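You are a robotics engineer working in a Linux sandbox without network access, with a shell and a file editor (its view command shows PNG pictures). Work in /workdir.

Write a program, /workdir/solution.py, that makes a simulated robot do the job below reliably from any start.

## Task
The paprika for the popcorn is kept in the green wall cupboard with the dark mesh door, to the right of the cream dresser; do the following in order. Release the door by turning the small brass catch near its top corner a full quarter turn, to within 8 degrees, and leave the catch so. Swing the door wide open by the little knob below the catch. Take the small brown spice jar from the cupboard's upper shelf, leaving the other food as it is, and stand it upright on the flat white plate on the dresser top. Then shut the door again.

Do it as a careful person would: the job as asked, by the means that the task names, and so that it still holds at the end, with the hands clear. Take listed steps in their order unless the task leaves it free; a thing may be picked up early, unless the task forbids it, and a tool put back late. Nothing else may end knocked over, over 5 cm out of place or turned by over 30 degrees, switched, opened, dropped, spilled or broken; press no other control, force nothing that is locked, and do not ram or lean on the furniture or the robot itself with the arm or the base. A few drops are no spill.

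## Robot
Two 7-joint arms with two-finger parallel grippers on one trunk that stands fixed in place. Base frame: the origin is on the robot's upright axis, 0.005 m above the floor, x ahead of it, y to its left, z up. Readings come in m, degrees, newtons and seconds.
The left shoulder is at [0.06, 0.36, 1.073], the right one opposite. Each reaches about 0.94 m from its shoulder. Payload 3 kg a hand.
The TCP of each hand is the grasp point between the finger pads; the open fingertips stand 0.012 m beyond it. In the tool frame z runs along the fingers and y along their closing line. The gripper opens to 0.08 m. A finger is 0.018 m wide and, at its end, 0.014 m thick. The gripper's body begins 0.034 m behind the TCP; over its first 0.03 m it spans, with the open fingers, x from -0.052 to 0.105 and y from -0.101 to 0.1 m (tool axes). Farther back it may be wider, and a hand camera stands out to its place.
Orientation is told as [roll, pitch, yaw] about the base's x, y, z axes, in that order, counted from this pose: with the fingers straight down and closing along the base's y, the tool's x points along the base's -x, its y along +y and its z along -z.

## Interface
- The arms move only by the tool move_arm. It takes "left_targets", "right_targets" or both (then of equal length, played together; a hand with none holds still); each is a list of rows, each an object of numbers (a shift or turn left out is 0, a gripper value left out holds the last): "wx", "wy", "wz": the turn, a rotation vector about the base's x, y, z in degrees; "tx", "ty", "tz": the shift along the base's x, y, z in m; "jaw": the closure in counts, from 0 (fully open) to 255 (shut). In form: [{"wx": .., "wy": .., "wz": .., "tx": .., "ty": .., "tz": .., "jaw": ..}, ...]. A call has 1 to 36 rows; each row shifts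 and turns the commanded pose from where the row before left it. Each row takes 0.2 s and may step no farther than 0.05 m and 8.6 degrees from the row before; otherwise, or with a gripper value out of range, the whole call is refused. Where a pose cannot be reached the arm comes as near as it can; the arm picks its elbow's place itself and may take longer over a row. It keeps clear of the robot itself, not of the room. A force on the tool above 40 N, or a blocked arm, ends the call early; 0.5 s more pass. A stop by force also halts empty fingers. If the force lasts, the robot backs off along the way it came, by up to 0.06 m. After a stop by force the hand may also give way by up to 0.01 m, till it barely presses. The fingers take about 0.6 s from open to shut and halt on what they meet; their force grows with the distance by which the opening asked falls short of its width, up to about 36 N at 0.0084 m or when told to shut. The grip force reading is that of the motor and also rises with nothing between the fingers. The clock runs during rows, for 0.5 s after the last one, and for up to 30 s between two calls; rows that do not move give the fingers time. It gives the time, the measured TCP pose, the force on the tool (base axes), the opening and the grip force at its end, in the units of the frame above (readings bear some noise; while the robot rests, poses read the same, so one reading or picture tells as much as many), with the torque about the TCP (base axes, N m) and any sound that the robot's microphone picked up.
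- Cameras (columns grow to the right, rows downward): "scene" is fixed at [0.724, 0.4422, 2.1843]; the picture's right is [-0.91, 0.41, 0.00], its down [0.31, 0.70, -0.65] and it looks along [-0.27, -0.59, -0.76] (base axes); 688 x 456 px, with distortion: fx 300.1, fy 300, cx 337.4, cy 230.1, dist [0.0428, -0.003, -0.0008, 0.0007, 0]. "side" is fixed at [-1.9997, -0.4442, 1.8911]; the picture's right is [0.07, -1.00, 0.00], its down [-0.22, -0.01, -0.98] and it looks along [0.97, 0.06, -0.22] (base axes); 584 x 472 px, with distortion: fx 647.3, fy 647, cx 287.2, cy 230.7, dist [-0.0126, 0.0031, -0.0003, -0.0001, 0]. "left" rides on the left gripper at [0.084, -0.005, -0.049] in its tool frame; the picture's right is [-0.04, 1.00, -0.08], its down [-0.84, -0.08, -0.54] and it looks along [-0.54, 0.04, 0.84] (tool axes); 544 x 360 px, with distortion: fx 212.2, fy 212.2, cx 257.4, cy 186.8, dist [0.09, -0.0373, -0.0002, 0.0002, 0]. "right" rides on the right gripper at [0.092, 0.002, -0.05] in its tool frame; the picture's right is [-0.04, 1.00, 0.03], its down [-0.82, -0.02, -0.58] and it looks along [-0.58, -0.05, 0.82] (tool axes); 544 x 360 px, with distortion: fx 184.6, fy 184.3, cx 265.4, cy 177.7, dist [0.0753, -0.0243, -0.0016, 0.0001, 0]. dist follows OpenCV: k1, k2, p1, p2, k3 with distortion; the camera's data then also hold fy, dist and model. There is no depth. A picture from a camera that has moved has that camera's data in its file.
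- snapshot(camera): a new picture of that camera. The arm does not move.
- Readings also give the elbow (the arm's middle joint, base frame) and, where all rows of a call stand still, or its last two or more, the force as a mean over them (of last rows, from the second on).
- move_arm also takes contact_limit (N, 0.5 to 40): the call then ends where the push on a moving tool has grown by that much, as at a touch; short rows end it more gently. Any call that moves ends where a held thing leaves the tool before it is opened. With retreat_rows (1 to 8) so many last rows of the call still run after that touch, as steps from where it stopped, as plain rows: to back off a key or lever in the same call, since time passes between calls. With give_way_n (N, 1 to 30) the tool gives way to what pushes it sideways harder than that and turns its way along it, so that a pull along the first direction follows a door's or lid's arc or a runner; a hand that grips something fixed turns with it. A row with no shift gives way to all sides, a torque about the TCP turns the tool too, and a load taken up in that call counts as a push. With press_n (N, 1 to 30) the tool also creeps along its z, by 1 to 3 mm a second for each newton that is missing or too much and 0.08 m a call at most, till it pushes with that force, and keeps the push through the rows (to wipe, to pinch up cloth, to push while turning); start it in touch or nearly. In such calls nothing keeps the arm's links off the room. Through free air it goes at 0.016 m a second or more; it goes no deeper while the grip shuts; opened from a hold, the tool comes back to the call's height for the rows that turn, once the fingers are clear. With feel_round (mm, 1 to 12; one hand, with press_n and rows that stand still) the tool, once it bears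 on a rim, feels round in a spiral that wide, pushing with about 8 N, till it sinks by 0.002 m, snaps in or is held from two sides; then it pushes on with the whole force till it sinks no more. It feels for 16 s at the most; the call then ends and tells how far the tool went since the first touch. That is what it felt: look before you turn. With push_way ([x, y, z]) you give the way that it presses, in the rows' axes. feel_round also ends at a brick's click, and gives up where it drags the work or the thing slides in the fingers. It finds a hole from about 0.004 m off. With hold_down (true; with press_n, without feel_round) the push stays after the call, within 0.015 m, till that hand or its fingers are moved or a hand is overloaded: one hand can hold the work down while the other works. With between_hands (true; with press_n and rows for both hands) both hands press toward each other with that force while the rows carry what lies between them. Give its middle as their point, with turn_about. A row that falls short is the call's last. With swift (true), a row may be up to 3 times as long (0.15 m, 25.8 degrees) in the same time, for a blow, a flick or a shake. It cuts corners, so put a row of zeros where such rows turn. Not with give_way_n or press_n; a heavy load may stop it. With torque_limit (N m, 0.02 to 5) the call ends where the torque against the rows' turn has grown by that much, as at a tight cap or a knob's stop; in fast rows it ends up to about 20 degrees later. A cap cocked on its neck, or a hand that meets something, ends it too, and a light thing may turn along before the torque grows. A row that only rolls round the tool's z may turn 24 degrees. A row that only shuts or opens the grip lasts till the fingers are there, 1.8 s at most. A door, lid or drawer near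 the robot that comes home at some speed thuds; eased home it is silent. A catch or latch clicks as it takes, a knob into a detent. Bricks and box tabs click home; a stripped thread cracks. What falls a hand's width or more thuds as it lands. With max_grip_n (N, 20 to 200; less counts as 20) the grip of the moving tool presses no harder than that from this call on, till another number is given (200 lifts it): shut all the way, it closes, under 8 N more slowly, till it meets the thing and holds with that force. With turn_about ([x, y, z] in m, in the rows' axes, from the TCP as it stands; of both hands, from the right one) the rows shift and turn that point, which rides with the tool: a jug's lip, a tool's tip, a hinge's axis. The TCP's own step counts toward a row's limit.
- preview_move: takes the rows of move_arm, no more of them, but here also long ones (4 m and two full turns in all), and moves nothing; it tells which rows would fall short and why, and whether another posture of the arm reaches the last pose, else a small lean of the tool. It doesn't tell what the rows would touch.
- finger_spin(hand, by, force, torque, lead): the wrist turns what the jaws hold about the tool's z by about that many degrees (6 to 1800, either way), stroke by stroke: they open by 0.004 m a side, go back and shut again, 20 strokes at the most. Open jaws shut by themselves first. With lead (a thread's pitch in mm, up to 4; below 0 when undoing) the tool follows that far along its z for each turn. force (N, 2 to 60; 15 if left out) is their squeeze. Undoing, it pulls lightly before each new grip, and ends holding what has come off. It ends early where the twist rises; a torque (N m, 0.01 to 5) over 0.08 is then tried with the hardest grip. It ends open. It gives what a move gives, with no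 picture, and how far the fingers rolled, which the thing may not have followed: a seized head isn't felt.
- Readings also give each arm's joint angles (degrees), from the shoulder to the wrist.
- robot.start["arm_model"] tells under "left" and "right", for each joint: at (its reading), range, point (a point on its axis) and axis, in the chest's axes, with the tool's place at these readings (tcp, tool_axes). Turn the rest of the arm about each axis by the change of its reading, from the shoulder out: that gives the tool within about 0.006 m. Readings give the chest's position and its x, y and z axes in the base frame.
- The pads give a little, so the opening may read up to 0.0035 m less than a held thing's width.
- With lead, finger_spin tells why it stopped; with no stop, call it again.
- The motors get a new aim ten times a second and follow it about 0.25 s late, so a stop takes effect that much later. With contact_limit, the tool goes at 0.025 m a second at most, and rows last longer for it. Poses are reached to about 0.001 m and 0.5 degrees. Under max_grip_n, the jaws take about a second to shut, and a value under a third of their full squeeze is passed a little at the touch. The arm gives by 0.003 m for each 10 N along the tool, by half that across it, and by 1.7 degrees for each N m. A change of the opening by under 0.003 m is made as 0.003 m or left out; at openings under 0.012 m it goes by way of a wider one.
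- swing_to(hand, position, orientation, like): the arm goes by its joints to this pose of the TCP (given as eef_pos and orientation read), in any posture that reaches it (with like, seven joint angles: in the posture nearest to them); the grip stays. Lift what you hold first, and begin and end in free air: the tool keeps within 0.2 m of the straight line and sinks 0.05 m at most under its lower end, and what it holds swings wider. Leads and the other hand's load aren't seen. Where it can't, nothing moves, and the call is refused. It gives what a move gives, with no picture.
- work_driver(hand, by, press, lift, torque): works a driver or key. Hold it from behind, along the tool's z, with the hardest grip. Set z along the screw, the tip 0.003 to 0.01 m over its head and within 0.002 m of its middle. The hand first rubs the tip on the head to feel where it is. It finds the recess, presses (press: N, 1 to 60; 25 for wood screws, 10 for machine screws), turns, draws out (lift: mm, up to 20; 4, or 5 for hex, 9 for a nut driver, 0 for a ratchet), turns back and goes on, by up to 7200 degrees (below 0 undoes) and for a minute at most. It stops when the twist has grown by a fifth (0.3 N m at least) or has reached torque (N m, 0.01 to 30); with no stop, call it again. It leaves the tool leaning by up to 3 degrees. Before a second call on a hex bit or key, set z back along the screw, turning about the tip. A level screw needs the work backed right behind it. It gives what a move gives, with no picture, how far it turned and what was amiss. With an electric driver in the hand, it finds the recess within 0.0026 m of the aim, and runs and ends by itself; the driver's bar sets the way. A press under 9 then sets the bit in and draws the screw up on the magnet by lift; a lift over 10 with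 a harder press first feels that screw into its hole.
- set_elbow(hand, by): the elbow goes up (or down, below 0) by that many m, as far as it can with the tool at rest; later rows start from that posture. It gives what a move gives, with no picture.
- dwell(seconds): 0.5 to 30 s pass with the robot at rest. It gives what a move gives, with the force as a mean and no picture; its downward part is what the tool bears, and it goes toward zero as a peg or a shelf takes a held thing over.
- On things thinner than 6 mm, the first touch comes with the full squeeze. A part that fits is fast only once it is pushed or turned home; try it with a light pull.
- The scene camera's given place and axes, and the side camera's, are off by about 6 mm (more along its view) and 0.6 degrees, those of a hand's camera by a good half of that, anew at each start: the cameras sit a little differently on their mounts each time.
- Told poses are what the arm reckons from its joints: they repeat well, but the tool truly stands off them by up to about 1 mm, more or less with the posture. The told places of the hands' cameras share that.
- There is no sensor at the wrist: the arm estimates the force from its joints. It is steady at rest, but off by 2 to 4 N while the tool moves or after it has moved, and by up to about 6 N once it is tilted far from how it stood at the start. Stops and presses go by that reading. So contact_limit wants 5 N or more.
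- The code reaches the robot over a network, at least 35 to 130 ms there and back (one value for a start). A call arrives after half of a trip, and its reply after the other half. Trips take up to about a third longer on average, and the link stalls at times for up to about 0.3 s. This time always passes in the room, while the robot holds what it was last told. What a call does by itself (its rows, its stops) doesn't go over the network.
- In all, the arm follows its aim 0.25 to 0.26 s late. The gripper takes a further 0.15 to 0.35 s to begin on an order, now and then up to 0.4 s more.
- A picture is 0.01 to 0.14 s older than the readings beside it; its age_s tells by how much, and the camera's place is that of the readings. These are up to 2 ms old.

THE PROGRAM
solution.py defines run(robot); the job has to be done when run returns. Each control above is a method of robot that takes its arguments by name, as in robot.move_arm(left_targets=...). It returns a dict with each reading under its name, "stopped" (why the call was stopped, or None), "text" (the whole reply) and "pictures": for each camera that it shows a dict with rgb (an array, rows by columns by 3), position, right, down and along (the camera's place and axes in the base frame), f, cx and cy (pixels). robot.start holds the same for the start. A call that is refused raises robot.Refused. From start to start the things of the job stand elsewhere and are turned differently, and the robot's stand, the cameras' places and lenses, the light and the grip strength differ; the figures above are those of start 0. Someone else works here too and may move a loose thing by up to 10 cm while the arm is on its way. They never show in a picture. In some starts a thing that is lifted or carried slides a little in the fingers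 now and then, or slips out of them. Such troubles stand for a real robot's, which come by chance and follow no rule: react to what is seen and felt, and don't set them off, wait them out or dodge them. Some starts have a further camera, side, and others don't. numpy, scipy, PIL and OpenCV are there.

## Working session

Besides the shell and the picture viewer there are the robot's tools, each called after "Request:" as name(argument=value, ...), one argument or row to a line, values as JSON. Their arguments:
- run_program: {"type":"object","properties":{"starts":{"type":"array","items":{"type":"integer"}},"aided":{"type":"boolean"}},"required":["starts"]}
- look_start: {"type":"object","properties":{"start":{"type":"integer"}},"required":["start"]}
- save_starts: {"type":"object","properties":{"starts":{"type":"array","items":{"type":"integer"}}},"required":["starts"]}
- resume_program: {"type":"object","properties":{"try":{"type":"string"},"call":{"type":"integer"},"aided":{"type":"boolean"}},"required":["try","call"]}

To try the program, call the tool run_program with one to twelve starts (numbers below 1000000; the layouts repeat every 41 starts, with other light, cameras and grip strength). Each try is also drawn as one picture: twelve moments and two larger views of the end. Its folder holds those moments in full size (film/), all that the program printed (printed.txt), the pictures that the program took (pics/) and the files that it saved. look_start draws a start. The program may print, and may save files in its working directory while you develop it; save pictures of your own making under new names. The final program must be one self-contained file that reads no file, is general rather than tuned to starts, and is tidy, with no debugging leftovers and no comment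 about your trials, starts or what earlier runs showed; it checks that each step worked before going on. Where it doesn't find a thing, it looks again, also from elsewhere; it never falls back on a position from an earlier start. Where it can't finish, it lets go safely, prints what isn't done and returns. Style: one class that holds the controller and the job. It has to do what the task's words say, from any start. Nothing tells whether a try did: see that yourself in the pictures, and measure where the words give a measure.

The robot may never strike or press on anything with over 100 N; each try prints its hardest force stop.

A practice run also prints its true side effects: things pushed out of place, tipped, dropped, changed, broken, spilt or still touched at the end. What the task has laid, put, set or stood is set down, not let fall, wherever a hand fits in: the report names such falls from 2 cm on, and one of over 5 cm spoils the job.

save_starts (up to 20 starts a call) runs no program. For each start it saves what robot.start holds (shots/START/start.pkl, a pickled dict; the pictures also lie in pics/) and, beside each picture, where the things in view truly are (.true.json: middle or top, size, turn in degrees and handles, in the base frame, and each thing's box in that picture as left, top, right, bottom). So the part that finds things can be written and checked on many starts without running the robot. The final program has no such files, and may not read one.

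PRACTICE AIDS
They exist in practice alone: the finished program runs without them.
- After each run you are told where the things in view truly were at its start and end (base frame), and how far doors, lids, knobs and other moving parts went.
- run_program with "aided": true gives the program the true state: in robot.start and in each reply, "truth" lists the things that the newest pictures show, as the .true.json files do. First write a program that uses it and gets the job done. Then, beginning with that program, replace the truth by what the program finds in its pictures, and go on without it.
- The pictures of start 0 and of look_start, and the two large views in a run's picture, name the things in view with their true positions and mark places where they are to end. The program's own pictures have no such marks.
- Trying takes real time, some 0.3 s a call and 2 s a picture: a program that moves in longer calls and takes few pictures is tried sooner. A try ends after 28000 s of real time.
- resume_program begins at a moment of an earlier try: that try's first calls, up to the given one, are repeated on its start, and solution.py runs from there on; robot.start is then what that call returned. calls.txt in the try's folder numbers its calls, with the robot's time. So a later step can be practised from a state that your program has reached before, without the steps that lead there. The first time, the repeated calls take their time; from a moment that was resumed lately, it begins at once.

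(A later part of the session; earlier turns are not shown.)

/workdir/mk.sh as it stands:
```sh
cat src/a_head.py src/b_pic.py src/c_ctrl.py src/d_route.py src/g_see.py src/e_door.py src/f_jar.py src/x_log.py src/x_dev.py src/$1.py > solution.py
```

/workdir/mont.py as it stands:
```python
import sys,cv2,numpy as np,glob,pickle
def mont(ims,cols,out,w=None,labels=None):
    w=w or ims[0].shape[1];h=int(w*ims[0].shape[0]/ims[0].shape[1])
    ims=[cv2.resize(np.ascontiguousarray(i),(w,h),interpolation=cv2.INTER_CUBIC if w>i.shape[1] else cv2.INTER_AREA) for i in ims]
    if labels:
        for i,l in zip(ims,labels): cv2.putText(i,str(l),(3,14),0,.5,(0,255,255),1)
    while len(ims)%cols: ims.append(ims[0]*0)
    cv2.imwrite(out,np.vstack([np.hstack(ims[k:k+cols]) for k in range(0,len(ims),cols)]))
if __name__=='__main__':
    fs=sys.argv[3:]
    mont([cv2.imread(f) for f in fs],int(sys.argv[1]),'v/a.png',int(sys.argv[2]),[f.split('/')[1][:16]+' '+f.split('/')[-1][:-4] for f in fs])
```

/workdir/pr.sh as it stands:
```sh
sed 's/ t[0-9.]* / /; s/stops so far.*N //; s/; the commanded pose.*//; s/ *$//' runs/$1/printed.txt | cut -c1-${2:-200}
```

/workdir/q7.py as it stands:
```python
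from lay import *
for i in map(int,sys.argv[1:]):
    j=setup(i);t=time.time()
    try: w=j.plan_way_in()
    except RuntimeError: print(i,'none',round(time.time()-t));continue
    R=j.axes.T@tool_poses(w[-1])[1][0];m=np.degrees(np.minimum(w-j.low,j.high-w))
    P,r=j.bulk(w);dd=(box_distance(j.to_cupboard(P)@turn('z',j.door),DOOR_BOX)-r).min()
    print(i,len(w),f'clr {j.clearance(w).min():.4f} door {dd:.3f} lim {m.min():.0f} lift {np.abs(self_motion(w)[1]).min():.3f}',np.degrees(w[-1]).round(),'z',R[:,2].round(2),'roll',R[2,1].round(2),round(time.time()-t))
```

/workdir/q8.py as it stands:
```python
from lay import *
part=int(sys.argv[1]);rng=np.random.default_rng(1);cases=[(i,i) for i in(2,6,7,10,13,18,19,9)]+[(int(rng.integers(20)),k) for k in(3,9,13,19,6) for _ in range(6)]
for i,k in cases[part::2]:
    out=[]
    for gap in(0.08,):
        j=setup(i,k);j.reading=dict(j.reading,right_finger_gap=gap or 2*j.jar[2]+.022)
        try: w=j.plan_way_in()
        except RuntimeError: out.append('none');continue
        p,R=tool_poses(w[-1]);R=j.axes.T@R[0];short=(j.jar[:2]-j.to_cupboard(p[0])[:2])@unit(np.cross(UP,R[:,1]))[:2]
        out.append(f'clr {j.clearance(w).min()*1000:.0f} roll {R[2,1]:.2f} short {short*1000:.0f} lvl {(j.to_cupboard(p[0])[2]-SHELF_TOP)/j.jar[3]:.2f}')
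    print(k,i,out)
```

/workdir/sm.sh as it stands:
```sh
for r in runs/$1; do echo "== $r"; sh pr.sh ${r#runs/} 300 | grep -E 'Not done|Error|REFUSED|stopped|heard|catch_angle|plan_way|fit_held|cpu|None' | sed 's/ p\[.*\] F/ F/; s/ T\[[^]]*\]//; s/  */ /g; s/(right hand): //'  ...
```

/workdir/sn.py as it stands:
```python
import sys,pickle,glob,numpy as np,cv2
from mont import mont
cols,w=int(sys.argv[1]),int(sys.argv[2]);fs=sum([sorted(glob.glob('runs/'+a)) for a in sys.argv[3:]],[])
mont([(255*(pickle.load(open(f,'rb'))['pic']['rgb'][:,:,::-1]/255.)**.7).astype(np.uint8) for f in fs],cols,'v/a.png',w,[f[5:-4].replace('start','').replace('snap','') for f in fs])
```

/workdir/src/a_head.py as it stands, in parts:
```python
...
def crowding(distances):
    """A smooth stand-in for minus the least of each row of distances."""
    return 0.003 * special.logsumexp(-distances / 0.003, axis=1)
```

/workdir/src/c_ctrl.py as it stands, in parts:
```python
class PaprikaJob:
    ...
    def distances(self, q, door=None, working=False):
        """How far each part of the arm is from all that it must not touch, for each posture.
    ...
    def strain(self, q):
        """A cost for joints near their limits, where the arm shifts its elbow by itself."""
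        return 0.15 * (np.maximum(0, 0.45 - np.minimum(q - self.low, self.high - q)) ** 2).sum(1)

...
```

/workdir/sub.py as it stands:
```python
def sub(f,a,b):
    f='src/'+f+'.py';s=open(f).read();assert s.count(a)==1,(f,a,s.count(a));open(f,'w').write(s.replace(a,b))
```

```bash
cd /workdir && cat > p5.py <<'E'
from sub import sub
sub('a_head','''def crowding(distances):
    """A smooth stand-in for minus the least of each row of distances."""
    return 0.003 * special.logsumexp(-distances / 0.003, axis=1)
''','''def crowding(distances, enough):
    """A smooth cost for the least of each row of distances: flat where that is enough, steep where it is tight."""
    tight = special.logsumexp(-distances / 0.002, axis=1)
    return 0.002 * (np.logaddexp(tight, -enough / 0.002) + 4 * np.logaddexp(tight, -3))
''')
sub('f_jar','''            distances = np.c_[self.distances(q), np.full(len(q), 0.024)]
            cost = crowding(distances) + self.strain(q) + 0.3 * short
''','''            cost = crowding(self.distances(q), 0.024) + self.strain(q) + 0.0015 * short / shy
''')
sub('f_jar','''            distances = np.c_[self.distances(q), np.full(len(q), 0.05)]
            cost = crowding(distances) + self.strain(q) + 0.03 * tilt
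''','''            cost = crowding(self.distances(q), 0.05) + self.strain(q) + 0.03 * tilt
''')
E
python p5.py && sh mk.sh x_t6
export OMP_NUM_THREADS=1 OPENBLAS_NUM_THREADS=1; (python q8.py 0 > /tmp/a & python q8.py 1 > /tmp/b; wait; cat /tmp/a /tmp/b | sort -nu -k1,1 -k2,2 | tr -d "[]'" | paste - - ); (python q7.py 0 1 2 4 5 6 7 8 > /tmp/a & python q7.py 10 11 12 14 15 16 17 18 19 > /tmp/b; wait; cat /tmp/a /tmp/b)
```

```text
2 2 clr 13 roll -0.10 short 5 lvl 0.50	3 0 clr 4 roll -0.30 short 0 lvl 0.61
3 2 clr 4 roll -0.09 short 16 lvl 0.82	3 9 none
3 10 clr 4 roll -0.15 short 16 lvl 0.83	3 15 clr 4 roll -0.15 short 16 lvl 0.82
3 19 clr 1 roll -0.15 short 16 lvl 0.68	6 2 clr 7 roll -0.30 short 5 lvl 0.63
6 6 clr 9 roll -0.30 short 5 lvl 0.61	6 9 clr 8 roll -0.15 short 16 lvl 0.73
6 15 clr 12 roll -0.30 short 5 lvl 0.62	6 16 clr 9 roll -0.30 short 5 lvl 0.59
7 7 clr 11 roll -0.30 short 5 lvl 0.62	9 4 clr 1 roll -0.15 short 16 lvl 0.66
9 6 clr 6 roll -0.15 short 16 lvl 0.86	9 8 none
9 9 none	9 16 clr 6 roll 0.01 short 16 lvl 0.86
9 17 clr 6 roll -0.15 short 16 lvl 0.86	9 18 clr 6 roll -0.02 short 16 lvl 0.86
10 10 clr 10 roll 0.17 short 0 lvl 0.68	13 5 clr 4 roll -0.35 short 16 lvl 0.56
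13 8 clr 4 roll -0.35 short 16 lvl 0.46	13 10 clr 4 roll -0.50 short 7 lvl 0.65
13 12 clr 9 roll -0.15 short 16 lvl 0.63	13 13 none
13 16 clr 7 roll -0.35 short 16 lvl 0.55	18 18 clr 13 roll -0.02 short 5 lvl 0.62
19 0 clr 9 roll -0.30 short 5 lvl 0.67	19 1 clr 1 roll -0.35 short 16 lvl 0.60
19 10 clr 11 roll -0.15 short 16 lvl 0.64	19 15 clr 8 roll -0.30 short 5 lvl 0.58
19 16 clr 7 roll -0.30 short 7 lvl 0.60	19 17 clr 8 roll -0.30 short 5 lvl 0.61
19 19 clr 10 roll -0.15 short 16 lvl 0.78	
0 7 clr 0.0266 door 0.027 lim 31 lift 0.026 [-113.  -29.   42.  111.   17.   20. -177.] z [ 0.29 -0.9  -0.33] roll -0.02 1
1 6 clr 0.0240 door 0.024 lim 24 lift 0.059 [   1.   71. -128.   60.   28.   84. -136.] z [-0.69 -0.67 -0.26] roll -0.02 1
2 7 clr 0.0126 door 0.015 lim 23 lift 0.077 [   6.   64. -122.   65.   12.   97. -123.] z [-0.82 -0.38 -0.43] roll -0.1 2
4 12 clr 0.0276 door 0.030 lim 37 lift 0.036 [ -17.   60. -116.   45.   31.   86. -135.] z [-0.56 -0.71 -0.43] roll -0.02 2
5 19 clr 0.0233 door 0.032 lim 27 lift 0.078 [  11.   53. -111.   76.   56.   52. -179.] z [ 0.11 -0.88 -0.46] roll -0.02 1
6 10 clr 0.0091 door 0.010 lim 39 lift 0.085 [   6.   48. -107.   78.  -15.   73. -100.] z [-0.78 -0.55 -0.29] roll -0.3 4
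7 23 clr 0.0110 door 0.021 lim 18 lift 0.064 [  -6.   74. -133.   68.   81.   71. -155.] z [-0.08 -0.9  -0.43] roll -0.3 4
8 11 clr 0.0234 door 0.024 lim 19 lift 0.053 [  -3.   74. -136.   61.   40.   88. -142.] z [-0.65 -0.68 -0.33] roll -0.02 1
10 22 clr 0.0099 door 0.013 lim 22 lift 0.084 [  -4.   62. -119.   78.   59.   56. -186.] z [-0.11 -0.9  -0.42] roll 0.17 5
11 10 clr 0.0292 door 0.036 lim 26 lift 0.074 [-138.  -45.   65.   95.    0.   38. -138.] z [-0.16 -0.95 -0.26] roll -0.0 1
12 12 clr 0.0293 door 0.035 lim 53 lift 0.067 [  17.   38. -101.   77.  -21.   71. -117.] z [-0.68 -0.64 -0.36] roll -0.01 1
14 9 clr 0.0286 door 0.034 lim 48 lift 0.074 [  19.   41. -106.   76.  -18.   78. -118.] z [-0.68 -0.64 -0.37] roll -0.02 2
15 8 clr 0.0141 door 0.017 lim 44 lift 0.042 [  -8.   45.  -90.   50.  -21.  103. -113.] z [-0.9  -0.28 -0.34] roll -0.02 1
16 11 clr 0.0289 door 0.035 lim 43 lift 0.079 [  14.   50. -108.   75.   -3.   65. -126.] z [-0.58 -0.75 -0.31] roll -0.02 2
17 13 clr 0.0158 door 0.019 lim 21 lift 0.037 [  31.   23.  -97.   89.   32.   24. -188.] z [ 0.48 -0.81 -0.34] roll -0.02 1
18 27 clr 0.0130 door 0.039 lim 18 lift 0.062 [ -28.   73. -131.   65.   89.   67. -178.] z [-0.08 -0.91 -0.4 ] roll -0.02 2
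19 12 clr 0.0104 door 0.011 lim 39 lift 0.056 [  -9.   55. -107.   54.    3.   83. -117.] z [-0.77 -0.56 -0.3 ] roll -0.15 6
```

Request:
run_program(
  starts=[10,17,18,60,7,6],
  aided=true,
)

```text
start 10: the program ran to its end; ended at 355 s after 140 calls; force stops 0; side effects: none; picture: runs/023_start10/film.png
truly, at the start (base frame, m): meat safe catch middle [0.608, -0.809, 1.495], turned to -0.0 degrees (shut 0.0, open 90.0); meat safe door middle [0.411, -0.815, 1.415], turned to 0.0 degrees (shut 0.0, open 105.0); spice jar middle [0.317, -0.988, 1.464], turned 125.0 degrees; enamel plate middle [0.663, 0.107, 0.865], turned -4.0 degrees; cheese wheel middle [0.308, -0.917, 1.249], turned 156.0 degrees; grater crank middle [0.746, 0.442, 0.943], turned to 0.0 degrees (shut 0.0, open 360.0); dry salami middle [0.443, -0.918, 1.445], turned 176.0 degrees
truly, at the end (base frame, m): meat safe catch middle [0.623, -0.811, 1.51], turned to 90.0 degrees (shut 0.0, open 90.0); meat safe door middle [0.411, -0.815, 1.415], turned to -0.0 degrees (shut 0.0, open 105.0); spice jar middle [0.259, -1.025, 1.464], turned 127.0 degrees; enamel plate middle [0.663, 0.107, 0.865], turned -4.0 degrees; dry salami middle [0.443, -0.918, 1.445], turned 176.0 degrees; dry salami middle [0.489, -0.993, 1.445], turned 176.0 degrees; grater crank middle [0.746, 0.442, 0.943], turned to 0.0 degrees (shut 0.0, open 360.0); ham sandwich middle [0.516, -0.94, 1.228]; cheese wheel middle [0.308, -0.917, 1.249], turned 156.0 degrees; napkin ring drawer middle [0.925, -0.57, 1.311], slid to 0.0 (shut 0.0, open 0.122); tea ball drawer middle [0.917, -0.683, 1.311], slid to 0.0 (shut 0.0, open 0.122)
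truly, parts that move: meat safe catch turns from 0 (shut) to 90 (open) degrees: -0 at the start, -0 to 90 on the way, 90 at the end; meat safe door turns from 0 (shut) to 105 (open) degrees: 0 at the start, 0 to 104.3 on the way, -0 at the end; grater crank turns from 0 (shut) to 360 (open) degrees: 0 at the start, 0 to 0 on the way, 0 at the end; tea ball drawer slides from 0 (shut) to 122 (open) mm: 0 at the start, 0 to 0 on the way, 0 at the end; napkin ring drawer slides from 0 (shut) to 122 (open) mm: 0 at the start, 0 to 0 on the way, 0 at the end; calendar weekday dial turns from 0 (shut) to 270 (open) degrees: 177.4 at the start, 177.4 to 177.4 on the way, 177.4 at the end; calendar month dial turns from 0 (shut) to 308 (open) degrees: 150.8 at the start, 150.8 to 150.8 on the way, 150.8 at the end; dial scale pan slides from 0 (shut) to 30 (open) mm: 0 at the start, 0 to 0 on the way, 0 at the end

start 17: the program ran to its end; ended at 328 s after 138 calls; force stops 0; side effects: none; picture: runs/023_start17/film.png
truly, at the start (base frame, m): meat safe catch middle [0.567, -0.847, 1.504], turned to -0.0 degrees (shut 0.0, open 90.0); meat safe door middle [0.371, -0.861, 1.423], turned to 0.0 degrees (shut 0.0, open 105.0); spice jar middle [0.486, -0.909, 1.471], turned 7.0 degrees; enamel plate middle [0.62, 0.03, 0.874], turned -2.0 degrees; grater crank middle [0.653, 0.409, 0.951], turned to 0.0 degrees (shut 0.0, open 360.0); cheese wheel middle [0.321, -0.982, 1.258], turned -134.0 degrees; sunflower oil bottle middle [0.925, 0.32, 1.56], turned -92.0 degrees
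truly, at the end (base frame, m): meat safe catch middle [0.582, -0.847, 1.519], turned to 90.0 degrees (shut 0.0, open 90.0); meat safe door middle [0.371, -0.861, 1.423], turned to -0.0 degrees (shut 0.0, open 105.0); spice jar middle [0.617, 0.034, 0.907], turned 60.0 degrees; enamel plate middle [0.62, 0.03, 0.874], turned -2.0 degrees; dry salami middle [0.467, -0.974, 1.452], turned 175.0 degrees; grater crank middle [0.653, 0.409, 0.951], turned to 0.0 degrees (shut 0.0, open 360.0); dry salami middle [0.455, -1.042, 1.452], turned 178.0 degrees; ham sandwich middle [0.481, -0.98, 1.237]; sunflower oil bottle middle [0.925, 0.32, 1.56], turned -92.0 degrees; cheese wheel middle [0.321, -0.982, 1.258], turned -134.0 degrees; napkin ring drawer middle [0.874, -0.594, 1.32], slid to 0.0 (shut 0.0, open 0.122); tea ball drawer middle [0.87, -0.707, 1.32], slid to 0.0 (shut 0.0, open 0.122)
truly, parts that move: meat safe catch turns from 0 (shut) to 90 (open) degrees: -0 at the start, -0 to 90 on the way, 90 at the end; meat safe door turns from 0 (shut) to 105 (open) degrees: 0 at the start, 0 to 103.6 on the way, -0 at the end; grater crank turns from 0 (shut) to 360 (open) degrees: 0 at the start, 0 to 0 on the way, 0 at the end; dial scale pan slides from 0 (shut) to 30 (open) mm: 0 at the start, 0 to 0 on the way, 0 at the end; egg cup drawer slides from 0 (shut) to 122 (open) mm: 0 at the start, 0 to 0 on the way, 0 at the end; cake candle drawer slides from 0 (shut) to 122 (open) mm: 0 at the start, 0 to 0 on the way, 0 at the end; tea ball drawer slides from 0 (shut) to 122 (open) mm: 0 at the start, 0 to 0 on the way, 0 at the end; napkin ring drawer slides from 0 (shut) to 122 (open) mm: 0 at the start, 0 to 0 on the way, 0 at the end

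start 18: the program ran to its end; ended at 384 s after 175 calls; force stops 0; side effects: none; picture: runs/023_start18/film.png
truly, at the start (base frame, m): meat safe catch middle [0.581, -0.869, 1.496], turned to -0.0 degrees (shut 0.0, open 90.0); meat safe door middle [0.385, -0.874, 1.415], turned to 0.0 degrees (shut 0.0, open 105.0); spice jar middle [0.29, -1.064, 1.466], turned -128.0 degrees; enamel plate middle [0.677, 0.004, 0.866], turned -5.0 degrees; cheese wheel middle [0.327, -0.971, 1.248], turned 124.0 degrees; grater crank middle [0.729, 0.381, 0.943], turned to 0.0 degrees (shut 0.0, open 360.0); lard pot middle [0.986, 0.405, 1.433], turned -95.0 degrees; lard pot lid middle [0.986, 0.405, 1.449], turned -95.0 degrees
truly, at the end (base frame, m): meat safe catch middle [0.597, -0.87, 1.511], turned to 90.0 degrees (shut 0.0, open 90.0); meat safe door middle [0.385, -0.874, 1.415], turned to -0.0 degrees (shut 0.0, open 105.0); spice jar middle [0.676, 0.013, 0.902], turned -36.0 degrees; enamel plate middle [0.677, 0.004, 0.866], turned -5.0 degrees; dry salami middle [0.441, -0.981, 1.444], turned 168.0 degrees; grater crank middle [0.729, 0.381, 0.943], turned to 0.0 degrees (shut 0.0, open 360.0); dry salami middle [0.492, -1.059, 1.444], turned 176.0 degrees; ham sandwich middle [0.489, -0.999, 1.229]; cheese wheel middle [0.327, -0.971, 1.248], turned 124.0 degrees; napkin ring drawer middle [0.9, -0.632, 1.312], slid to 0.0 (shut 0.0, open 0.122); tea ball drawer middle [0.891, -0.745, 1.312], slid to 0.0 (shut 0.0, open 0.122); lard pot middle [0.986, 0.405, 1.433], turned -95.0 degrees; lard pot lid middle [0.986, 0.405, 1.449], turned -95.0 degrees
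truly, parts that move: meat safe catch turns from 0 (shut) to 90 (open) degrees: -0 at the start, -0 to 90 on the way, 90 at the end; meat safe door turns from 0 (shut) to 105 (open) degrees: 0 at the start, 0 to 104.6 on the way, -0 at the end; grater crank turns from 0 (shut) to 360 (open) degrees: 0 at the start, 0 to 0 on the way, 0 at the end; dial scale pan slides from 0 (shut) to 30 (open) mm: 0 at the start, 0 to 0 on the way, 0 at the end; tea ball drawer slides from 0 (shut) to 122 (open) mm: 0 at the start, 0 to 0 on the way, 0 at the end; napkin ring drawer slides from 0 (shut) to 122 (open) mm: 0 at the start, 0 to 0 on the way, 0 at the end; egg cup drawer slides from 0 (shut) to 122 (open) mm: 0 at the start, 0 to 0 on the way, 0 at the end; calendar weekday dial turns from 0 (shut) to 270 (open) degrees: 45 at the start, 45 to 45 on the way, 45 at the end

start 60: the program ran to its end; ended at 391 s after 149 calls; force stops 0; side effects: none; picture: runs/023_start60/film.png
truly, at the start (base frame, m): meat safe catch middle [0.648, -0.818, 1.506], turned to -0.0 degrees (shut 0.0, open 90.0); meat safe door middle [0.452, -0.835, 1.426], turned to 0.0 degrees (shut 0.0, open 105.0); spice jar middle [0.295, -0.941, 1.471], turned -180.0 degrees; enamel plate middle [0.651, -0.033, 0.876], turned -4.0 degrees; cheese wheel middle [0.42, -1.011, 1.256], turned -158.0 degrees; dry salami middle [0.505, -0.897, 1.455], turned 168.0 degrees; grater crank middle [0.716, 0.439, 0.954], turned to 0.0 degrees (shut 0.0, open 360.0); ham sandwich middle [0.564, -0.954, 1.239]; lard pot middle [0.971, 0.479, 1.444], turned -91.0 degrees; lard pot lid middle [0.971, 0.479, 1.459], turned -91.0 degrees; sandwich press lid middle [-0.074,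 -0.809, 0.949], turned to -0.0 degrees (shut 0.0, open 100.0)
truly, at the end (base frame, m): meat safe catch middle [0.663, -0.819, 1.522], turned to 90.0 degrees (shut 0.0, open 90.0); meat safe door middle [0.452, -0.835, 1.426], turned to -0.0 degrees (shut 0.0, open 105.0); spice jar middle [0.648, -0.029, 0.907], turned -46.0 degrees; enamel plate middle [0.651, -0.033, 0.876], turned -4.0 degrees; dry salami middle [0.505, -0.897, 1.455], turned 168.0 degrees; grater crank middle [0.716, 0.439, 0.954], turned to 0.0 degrees (shut 0.0, open 360.0); dry salami middle [0.539, -1.009, 1.455], turned 179.0 degrees; ham sandwich middle [0.564, -0.954, 1.239]; napkin ring drawer middle [0.951, -0.562, 1.322], slid to 0.0 (shut 0.0, open 0.122); tea ball drawer middle [0.949, -0.674, 1.322], slid to 0.0 (shut 0.0, open 0.122); lard pot middle [0.971, 0.479, 1.444], turned -91.0 degrees; lard pot lid middle [0.971, 0.479, 1.459], turned -91.0 degrees
truly, parts that move: meat safe catch turns from 0 (shut) to 90 (open) degrees: -0 at the start, -0 to 90 on the way, 90 at the end; meat safe door turns from 0 (shut) to 105 (open) degrees: 0 at the start, 0 to 104.1 on the way, -0 at the end; grater crank turns from 0 (shut) to 360 (open) degrees: 0 at the start, 0 to 0 on the way, 0 at the end; sandwich press lid turns from 0 (shut) to 100 (open) degrees: -0 at the start, -0 to -0 on the way, -0 at the end; napkin ring drawer slides from 0 (shut) to 122 (open) mm: 0 at the start, 0 to 0 on the way, 0 at the end; egg cup drawer slides from 0 (shut) to 122 (open) mm: 0 at the start, 0 to 0 on the way, 0 at the end; tea ball drawer slides from 0 (shut) to 122 (open) mm: 0 at the start, 0 to 0 on the way, 0 at the end; cake candle drawer slides from 0 (shut) to 122 (open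) mm: 0 at the start, 0 to 0 on the way, 0 at the end

start 7: the program ran to its end; ended at 426 s after 168 calls; force stops 0; side effects: none; picture: runs/023_start7/film.png
truly, at the start (base frame, m): meat safe catch middle [0.728, -0.688, 1.506], turned to -0.0 degrees (shut 0.0, open 90.0); meat safe door middle [0.536, -0.728, 1.425], turned to 0.0 degrees (shut 0.0, open 105.0); spice jar middle [0.466, -0.933, 1.471], turned 157.0 degrees; enamel plate middle [0.663, 0.188, 0.876], turned 6.0 degrees; sandwich press lid middle [0.011, -0.765, 0.949], turned to -0.0 degrees (shut 0.0, open 100.0); grater crank middle [0.645, 0.568, 0.953], turned to 0.0 degrees (shut 0.0, open 360.0); mould drawer middle [0.942, 0.165, 1.322], slid to 0.0 (shut 0.0, open 0.122); enamel mug middle [0.913, 0.133, 1.446], turned -134.0 degrees; left shutter middle [0.047, -0.887, 1.656], turned to 154.4 degrees (shut 0.0, open 170.0); lard pot middle [0.893, 0.639, 1.443], turned -84.0 degrees
truly, at the end (base frame, m): meat safe catch middle [0.743, -0.686, 1.521], turned to 90.0 degrees (shut 0.0, open 90.0); meat safe door middle [0.536, -0.728, 1.425], turned to -0.0 degrees (shut 0.0, open 105.0); spice jar middle [0.466, -0.933, 1.471], turned 157.0 degrees; enamel plate middle [0.663, 0.188, 0.876], turned 6.0 degrees; dry salami middle [0.631, -0.78, 1.455], turned -170.0 degrees; dry salami middle [0.615, -0.881, 1.455], turned -160.0 degrees; ham sandwich middle [0.661, -0.832, 1.239]; grater crank middle [0.645, 0.568, 0.953], turned to 0.0 degrees (shut 0.0, open 360.0); mould drawer middle [0.942, 0.165, 1.322], slid to 0.0 (shut 0.0, open 0.122); napkin ring drawer middle [0.998, -0.397, 1.322], slid to 0.0 (shut 0.0, open 0.122); tea ball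 drawer middle [1.01, -0.509, 1.322], slid to 0.0 (shut 0.0, open 0.122); enamel mug middle [0.913, 0.133, 1.446], turned -134.0 degrees; lard pot middle [0.893, 0.639, 1.443], turned -84.0 degrees
truly, parts that move: meat safe catch turns from 0 (shut) to 90 (open) degrees: -0 at the start, -0 to 90 on the way, 90 at the end; meat safe door turns from 0 (shut) to 105 (open) degrees: 0 at the start, 0 to 104.4 on the way, -0 at the end; sandwich press lid turns from 0 (shut) to 100 (open) degrees: -0 at the start, -0 to -0 on the way, -0 at the end; grater crank turns from 0 (shut) to 360 (open) degrees: 0 at the start, 0 to 0 on the way, 0 at the end; mould drawer slides from 0 (shut) to 122 (open) mm: 0 at the start, 0 to 0 on the way, 0 at the end; left shutter turns from 0 (shut) to 170 (open) degrees: 154.4 at the start, 154.4 to 154.4 on the way, 154.4 at the end; napkin ring drawer slides from 0 (shut) to 122 (open) mm: 0 at the start, 0 to 0 on the way, 0 at the end; tea ball drawer slides from 0 (shut) to 122 (open) mm: 0 at the start, 0 to 0 on the way, 0 at the end

start 6: the program ran to its end; ended at 421 s after 161 calls; force stops 0; side effects: none; picture: runs/023_start6/film.png
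truly, at the start (base frame, m): meat safe catch middle [0.574, -0.827, 1.493], turned to -0.0 degrees (shut 0.0, open 90.0); meat safe door middle [0.377, -0.825, 1.412], turned to 0.0 degrees (shut 0.0, open 105.0); spice jar middle [0.215, -0.921, 1.458], turned -137.0 degrees; enamel plate middle [0.695, 0.043, 0.863], turned -6.0 degrees; cheese wheel middle [0.314, -0.947, 1.243], turned 157.0 degrees; dry salami middle [0.417, -0.924, 1.442], turned 176.0 degrees; grater crank middle [0.759, 0.419, 0.94], turned to 0.0 degrees (shut 0.0, open 360.0); ham sandwich middle [0.478, -0.953, 1.226]
truly, at the end (base frame, m): meat safe catch middle [0.589, -0.828, 1.508], turned to 90.0 degrees (shut 0.0, open 90.0); meat safe door middle [0.377, -0.825, 1.412], turned to -0.0 degrees (shut 0.0, open 105.0); spice jar middle [0.689, 0.061, 0.894], turned 16.0 degrees; enamel plate middle [0.695, 0.043, 0.863], turned -6.0 degrees; dry salami middle [0.417, -0.924, 1.442], turned 176.0 degrees; dry salami middle [0.466, -0.999, 1.442], turned -175.0 degrees; ham sandwich middle [0.478, -0.953, 1.226]; grater crank middle [0.759, 0.419, 0.94], turned to 0.0 degrees (shut 0.0, open 360.0); napkin ring drawer middle [0.9, -0.599, 1.309], slid to 0.0 (shut 0.0, open 0.122); tea ball drawer middle [0.887, -0.711, 1.309], slid to 0.0 (shut 0.0, open 0.122); cheese wheel middle [0.314, -0.947, 1.243], turned 157.0 degrees
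truly, parts that move: meat safe catch turns from 0 (shut) to 90 (open) degrees: -0 at the start, -0 to 90 on the way, 90 at the end; meat safe door turns from 0 (shut) to 105 (open) degrees: 0 at the start, 0 to 104.4 on the way, -0 at the end; grater crank turns from 0 (shut) to 360 (open) degrees: 0 at the start, 0 to 0 on the way, 0 at the end; dial scale pan slides from 0 (shut) to 30 (open) mm: 0 at the start, 0 to 0 on the way, 0 at the end; tea ball drawer slides from 0 (shut) to 122 (open) mm: 0 at the start, 0 to 0 on the way, 0 at the end; napkin ring drawer slides from 0 (shut) to 122 (open) mm: 0 at the start, 0 to 0 on the way, 0 at the end; calendar weekday dial turns from 0 (shut) to 270 (open) degrees: 107.8 at the start, 107.8 to 107.8 on the way, 107.8 at the end; calendar month dial turns from 0 (shut) to 308 (open) degrees: 303.3 at the start, 303.3 to 303.3 on the way, 303.3 at the end
```

```bash
cd /workdir && sed -i "s/'Not done|Error|/'Not done|leant|Error|/" sm.sh; sh sm.sh '023*'; sh pr.sh 023_start7 200 | sed 's/ T\[[^]]*\]//; s/ \[90.0, 104.[0-9]\]//' | awk '/plan_way_in/{c++} c==1' | head -50
```

```text
== runs/023_start10
catch_angle [-1. 0.94];catch_angle [89. 0.94];plan_way_in 0.0080 [ 0.9123 0.1003 -0.3971];plan_way_in 0.0079 [ 0.9122 0.1004 -0.3972]; 85 move_ [2,10] F[4.4,-1.8,-3.6] g0.08 [90.0, 104.3] stopped in row 2 the force on the tool changed by as much as was asked; 86 move_ [2,10] F[2.5,-0.1,0.2] g0.08 [90.0, 104.3] stopped in row 2 the force on the tool changed by as much as was asked;Not done: stand the jar on the plate (the arm can't reach the jar without touching the cupboard).; 129 move_ [14,18] F[3.7,3.1,-3.3] g0.0255 [90.0, -0.0] heard: click stopped in row 14 the force on the tool changed by as much as;catch_angle [92.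 0.88];cpu 49.425199997;
== runs/023_start17
catch_angle [-1. 0.95];catch_angle [92. 0.88];plan_way_in 0.0150 [ 0.938 -0.02 -0.3461];plan_way_in 0.0167 [ 0.9379 -0.02 -0.3464];fit_held_jar 0.63 foot [-0.0046 -0.0005 0.0041] swing 2; 97 move_ [9,5] F[4.4,1,1.1] g0.0415 [90.0, 103.6] stopped in row 6 the force on the tool changed by as much as was asked; 128 move_ [14,18] F[2.5,2.8,0.3] g0.0254 [90.0, -0.0] heard: click stopped in row 14 the force on the tool changed by as much as ;catch_angle [89. 0.84];cpu 25.714745052;
== runs/023_start18
catch_angle [-3. 0.95];catch_angle [89. 0.95];plan_way_in 0.0139 [ 0.9117 -0.1 -0.3985];plan_way_in 0.0133 [ 0.9153 -0.02 -0.4023];fit_held_jar 0.62 foot [-0.0035 -0.0015 -0.0054] swing 5; 137 move_ [36,5] F[2.1,0.7,-0.5] g0.0441 [90.0, 104.5] stopped in row 33 the force on the tool changed by as much as was asked; 166 move_ [14,18] F[1,5.9,-1.4] g0.0255 [90.0, -0.0] heard: click stopped in row 14 the force on the tool changed by as much as w;catch_angle [87. 0.87];cpu 34.652268781;
== runs/023_start6
catch_angle [-2. 0.94];catch_angle [89. 0.93];plan_way_in 0.0088 [ 0.9205 -0.3 -0.2504];fit_held_jar 0.62 foot [-0.0056 -0.0068 -0.0036] swing 3; 112 move_ [36,5] F[-1.2,0.4,3.1] g0.0429 [90.0, 104.4] stopped in row 34 the force on the tool changed by as much as was asked; 151 move_ [14,18] F[-2.2,4.9,-0.7] g0.0255 [90.0, -0.0] heard: click stopped in row 14 the force on the tool changed by as much a;catch_angle [88. 0.89];cpu 46.753514777;
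== runs/023_start60
catch_angle [-2. 0.94];catch_angle [92. 0.91];plan_way_in 0.0065 [ 0.9563 -0.15 -0.2509];plan_way_in 0.0062 [ 0.8965 -0.3 -0.326 ]; 83 move_ [2,10] F[-0.7,-1.2,-1.0] g0.08 [90.0, 104.0] the right upper arm leant on something, up to 4 N; 85 move_ [1,12] F[-0.5,-1.8,-2.1] g0.0406 [90.0, 104.1] the right upper arm leant on something, up to 11 N; 86 move_ [2,10] F[-1.6,-2.7,0.1] g0.0406 [90.0, 104.1] the right upper arm leant on something, up to 12 N;fit_held_jar 0.53 foot [-0.0071 -0.0079 0.0004] swing 3; 106 move_ [10,5] F[-2.3,-1.1,0.6] g0.0405 [90.0, 104.1] stopped in row 6 the force on the tool changed by as much as was asked; 140 move_ [14,18] F[-1.4,1.7,1.6] g0.0254 [90.0, -0.0] heard: click stopped in row 14 the force on the tool changed by as much as;catch_angle [90. 0.85];cpu 31.962125935;
== runs/023_start7
catch_angle [-2. 0.95];catch_angle [90. 0.88];plan_way_in 0.0094 [ 0.901 -0.1 -0.4222];plan_way_in 0.0117 [ 0.9045 -0.1 -0.4145];plan_way_in 0.0109 [ 0.9036 -0.1 -0.4166];plan_way_in 0.0109 [ 0.9037 -0.1 -0.4164];plan_way_in 0.0117 [ 0.905 -0.1 -0.4135];plan_way_in 0.0106 [ 0.9032 -0.1 -0.4173];Not done: stand the jar on the plate (the jar couldn't be taken).; 157 move_ [14,18] F[-1.4,4.9,0.8] g0.0254 [90.0, -0.0] heard: click stopped in row 14 the force on the tool changed by as much as;catch_angle [86. 0.83];cpu 59.614758291;
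plan_way_in 0.0094 [ 0.901  -0.1    -0.4222]
find_way 9.6
  46 move_ [24] p[0.5912,-0.2606,1.4608] q[-39,-38,38,121,-13,17,-119] F[-3,1.8,2.9] g0.0799
  47 move_ [24] p[0.4206,0.0439,1.2811] q[5,-34,39,141,-4,3,-126] F[-4.5,-0.5,-0.2] g0.0799
  48 move_ [24] p[0.0848,0.0373,0.9583] q[51,-10,28,146,28,59,-146] F[0.3,-0.1,-0.2] g0.0799
  49 move_ [24] p[0.0809,0.0119,0.8781] q[58,2,24,146,15,54,-102] F[-1.6,0.4,0.1] g0.0799
  50 move_ [24] p[0.1853,0.1015,1.212] q[59,-36,17,148,-33,24,-84] F[-3.1,0.1,0.7] g0.0799
  51 move_ [24] p[0.0442,-0.0248,0.8596] q[86,-7,7,165,18,28,-77] F[0.6,0.4,-1.4] g0.0799
  52 move_ [25] p[0.056,0.054,0.9412] q[91,-6,-2,144,6,52,-120] F[-1.7,-0.9,-0.4] g0.0799
  53 move_ [24] p[-0.028,0.018,0.9429] q[92,-7,-3,150,44,60,-134] F[0.4,-0.3,-1.3] g0.0799
  54 move_ [27] p[0.2049,-0.073,0.9833] q[68,20,-31,130,41,122,-142] F[-0.4,0.3,0.5] g0.0799
  55 move_ [11] p[0.2747,-0.2368,0.8465] q[66,31,-56,146,46,96,-113] F[-3,0,-1.4] g0.0799
  56 set_e [-0.03674448211049519] p[0.2747,-0.236,0.8467] q[76,42,-65,144,52,104,-119] F[-1.8,-0.8,-0.2] g0.0799
  57 move_ [8] p[0.223,-0.1016,0.8609] q[95,34,-58,138,52,102,-116] F[-0.3,-1.1,-1.3] g0.0799
  58 move_ [19] p[0.3886,0.1661,1.0761] q[94,27,-61,112,92,96,-59] F[-3.1,0.2,0.4] g0.0799
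  59 set_e [-0.023908844828103733] p[0.3886,0.166,1.0763] q[102,37,-73,112,100,105,-58] F[-2.4,0,-0.8] g0.0799
  60 set_e [-0.04110136606570225] p[0.3885,0.1661,1.076] q[105,48,-82,112,108,114,-56] F[-2.8,-0.4,-0.9] g0.0799
  61 move_ [18] p[0.6875,-0.3287,1.2377] q[64,60,-113,97,88,105,-109] F[-3,0.8,0.0] g0.0799
  62 move_ [12] p[0.5511,-0.6371,1.4421] q[39,65,-134,85,62,90,-147] F[-0.5,1.1,-0.2] g0.0799
  63 set_e [-0.039394900791858145] p[0.5508,-0.6374,1.4423] q[28,75,-143,84,77,101,-151] F[-0.5,0.9,0.7] g0.0799
  64 move_ [5] p[0.5277,-0.6656,1.4863] q[22,76,-145,77,65,95,-152] F[1.1,2.7,0.6] g0.0799
true jar [ 0.1071 -0.2071  0.2648] [0.159  0.024  0.2229] 0
fit_jar [ 0.1093 -0.1991  0.0195  0.4158]
  66 move_ [3,200] p[0.5279,-0.6659,1.4861] q[22,76,-145,77,65,95,-152] F[0.8,2.5,0.4] g0.0799
find_way 0.8
  67 move_ [3] p[0.4763,-0.6702,1.5155] q[23,74,-146,79,57,93,-146] F[1.4,1.2,0.5] g0.0799
  68 set_e [0.05708847288694607] p[0.476,-0.6703,1.5159] q[42,58,-131,81,29,79,-134] F[0.1,0.3,1.3] g0.0799
  69 move_ [10] p[0.6107,-0.6182,1.5126] q[39,81,-128,88,18,47,-140] F[-0.8,-0.1,1.7] g0.0799
  70 move_ [1] p[0.6104,-0.6184,1.5126] q[39,81,-128,88,18,47,-140] F[-0.5,0,1.7] g0.0799
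  72 move_ [5] p[0.4888,-0.6414,1.5107] q[59,72,-129,119,26,16,-160] F[0.1,-0.1,1.8] g0.0799
fit_jar [ 0.1071 -0.1994  0.0209  0.763 ]
spot_jar [0.62 0.76]
```

```bash
cd /workdir && grep -E 'fit_jar|true jar' runs/023_start7/printed.txt | head -12; sh pr.sh 023_start10 200 | sed 's/ T\[[^]]*\]//; s/ \[90.0, 104.[0-9]\]//' | awk '/plan_way_in/{c++} c==2' | head -32 | cut -c1-130;  python sn.py 3 544 '023_start7/snap0[678]*.pkl' '023_start10/snap*J.pkl' '023_start10/snap11*.pkl'
```

```text
fit_jar [ 0.1054 -0.2028  0.0208  0.7534]
true jar [ 0.1071 -0.2071  0.2648] [0.159  0.024  0.2229] 0
fit_jar [ 0.1093 -0.1991  0.0195  0.4158]
fit_jar [ 0.1071 -0.1994  0.0209  0.763 ]
true jar [ 0.1071 -0.2071  0.2648] [0.154  0.0333 0.2283] 0
fit_jar [ 0.1089 -0.1982  0.019   0.4715]
fit_jar [ 0.1066 -0.2008  0.0209  0.7416]
true jar [ 0.1071 -0.2071  0.2648] [0.1545 0.0317 0.2268] 0
fit_jar [ 0.1081 -0.1972  0.0186  0.4534]
fit_jar [ 0.1068 -0.201   0.0209  0.7615]
true jar [ 0.1071 -0.2071  0.2648] [0.1551 0.0368 0.2265] 0
fit_jar [ 0.1087 -0.1972  0.0182  0.4487]
plan_way_in 0.0079 [ 0.9122  0.1004 -0.3972]
find_way 0.0
  72 set_e [-0.007405734216813672] p[0.4394,-0.7495,1.4951] q[18,79,-144,93,71,81,-173] F[2.2,2.1,-1.0] g0.08
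  73 move_ [3,10] p[0.4226,-0.7762,1.4867] q[17,80,-142,95,72,77,-174] F[1.4,2.8,1.2] g0.08
  74 set_e [0.008280257883787053] p[0.4225,-0.7761,1.4871] q[18,79,-141,95,71,76,-173] F[2.4,3.1,-0.3] g0.08
  75 move_ [3,10] p[0.4096,-0.8056,1.4767] q[16,79,-139,97,72,72,-174] F[0.8,2.2,-0.2] g0.08
  76 set_e [-0.006832348577696875] p[0.4098,-0.8058,1.4764] q[14,81,-140,97,75,74,-174] F[1,1,-0.3] g0.08
  77 move_ [4,10] p[0.3891,-0.8505,1.4692] q[13,77,-135,97,75,66,-175] F[1.2,1.8,-1.1] g0.08
  78 set_e [-0.008566800511329294] p[0.3892,-0.8506,1.4689] q[11,79,-137,97,78,69,-175] F[2.8,1.3,-0.9] g0.08
  79 move_ [5,10] p[0.3639,-0.9064,1.4795] q[5,72,-132,92,85,67,-172] F[2.4,2.9,-1.0] g0.08
  80 set_e [0.009459411393513358] p[0.3628,-0.9063,1.48] q[7,70,-131,92,83,65,-171] F[0.6,3.5,-1.1] g0.08
  81 move_ [3,10] p[0.3585,-0.9294,1.4812] q[3,66,-128,86,80,68,-179] F[0.3,2.5,-0.8] g0.08
  82 set_e [-0.008329410437546644] p[0.3585,-0.9297,1.4809] q[1,68,-130,85,82,70,-179] F[0.7,1.7,-3.0] g0.08
  83 move_ [2,10] p[0.3421,-0.9395,1.4819] q[-1,68,-130,84,79,69,-182] F[3,2.5,0.7] g0.08
  84 set_e [0.007357689519343232] p[0.3421,-0.9399,1.4819] q[0,67,-129,84,77,68,-182] F[3.1,3.1,-0.7] g0.08
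  85 move_ [2,10] p[0.3328,-0.9451,1.4818] q[-2,68,-129,82,74,68,-183] F[4.4,-1.8,-3.6] g0.08 stopped in row 2 (right hand): the f
  86 move_ [2,10] p[0.3354,-0.9431,1.4829] q[-2,67,-129,82,74,68,-182] F[2.5,-0.1,0.2] g0.08 stopped in row 2 (right hand): the fo
  87 move_ [2,10] p[0.35,-0.9342,1.4815] q[2,66,-128,84,76,67,-178] F[1.9,0.8,0.3] g0.08
  88 move_ [4,10] p[0.3619,-0.9073,1.4794] q[7,68,-130,91,80,66,-169] F[1.2,0.6,-0.8] g0.08
  89 move_ [5,10] p[0.3829,-0.8539,1.4706] q[13,76,-135,96,74,67,-170] F[1.8,0.7,-0.7] g0.08
  90 move_ [5,10] p[0.404,-0.8073,1.4728] q[16,79,-139,97,70,73,-172] F[3.3,1.4,-0.9] g0.08
  91 move_ [3,10] p[0.4153,-0.7762,1.4811] q[20,77,-140,96,69,76,-172] F[1.1,0,-0.7] g0.08
  92 move_ [3,10] p[0.4298,-0.7472,1.4874] q[23,76,-142,95,68,80,-171] F[2,1.8,-1.6] g0.08
  93 move_ [3,200] p[0.4298,-0.7472,1.4875] q[23,76,-142,95,68,80,-171] F[1.8,2.1,-1.5] g0.08
find_way 0.9
  94 move_ [7] p[0.3242,-0.6931,1.544] q[22,80,-148,96,37,76,-148] F[2.4,-0.1,0.8] g0.08
  95 set_e [0.06091476582762545] p[0.3235,-0.6936,1.5448] q[41,66,-139,98,11,68,-133] F[2.5,1.7,-0.4] g0.08
  96 move_ [3] p[0.3564,-0.7285,1.5314] q[36,69,-133,98,6,60,-134] F[3.6,2.5,-1.8] g0.08
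  97 move_ [4] p[0.4928,-0.7138,1.5018] q[40,74,-126,100,5,43,-138] F[2.5,2.2,-0.9] g0.08
  98 move_ [1] p[0.4929,-0.7135,1.502] q[40,74,-126,100,5,43,-138] F[3.4,2.7,0.2] g0.08
  100 move_ [5] p[0.3681,-0.717,1.5002] q[59,66,-135,127,6,16,-152] F[2.2,2.1,0.6] g0.08
fit_jar [ 0.0606 -0.2249  0.0225  0.804 ]
```

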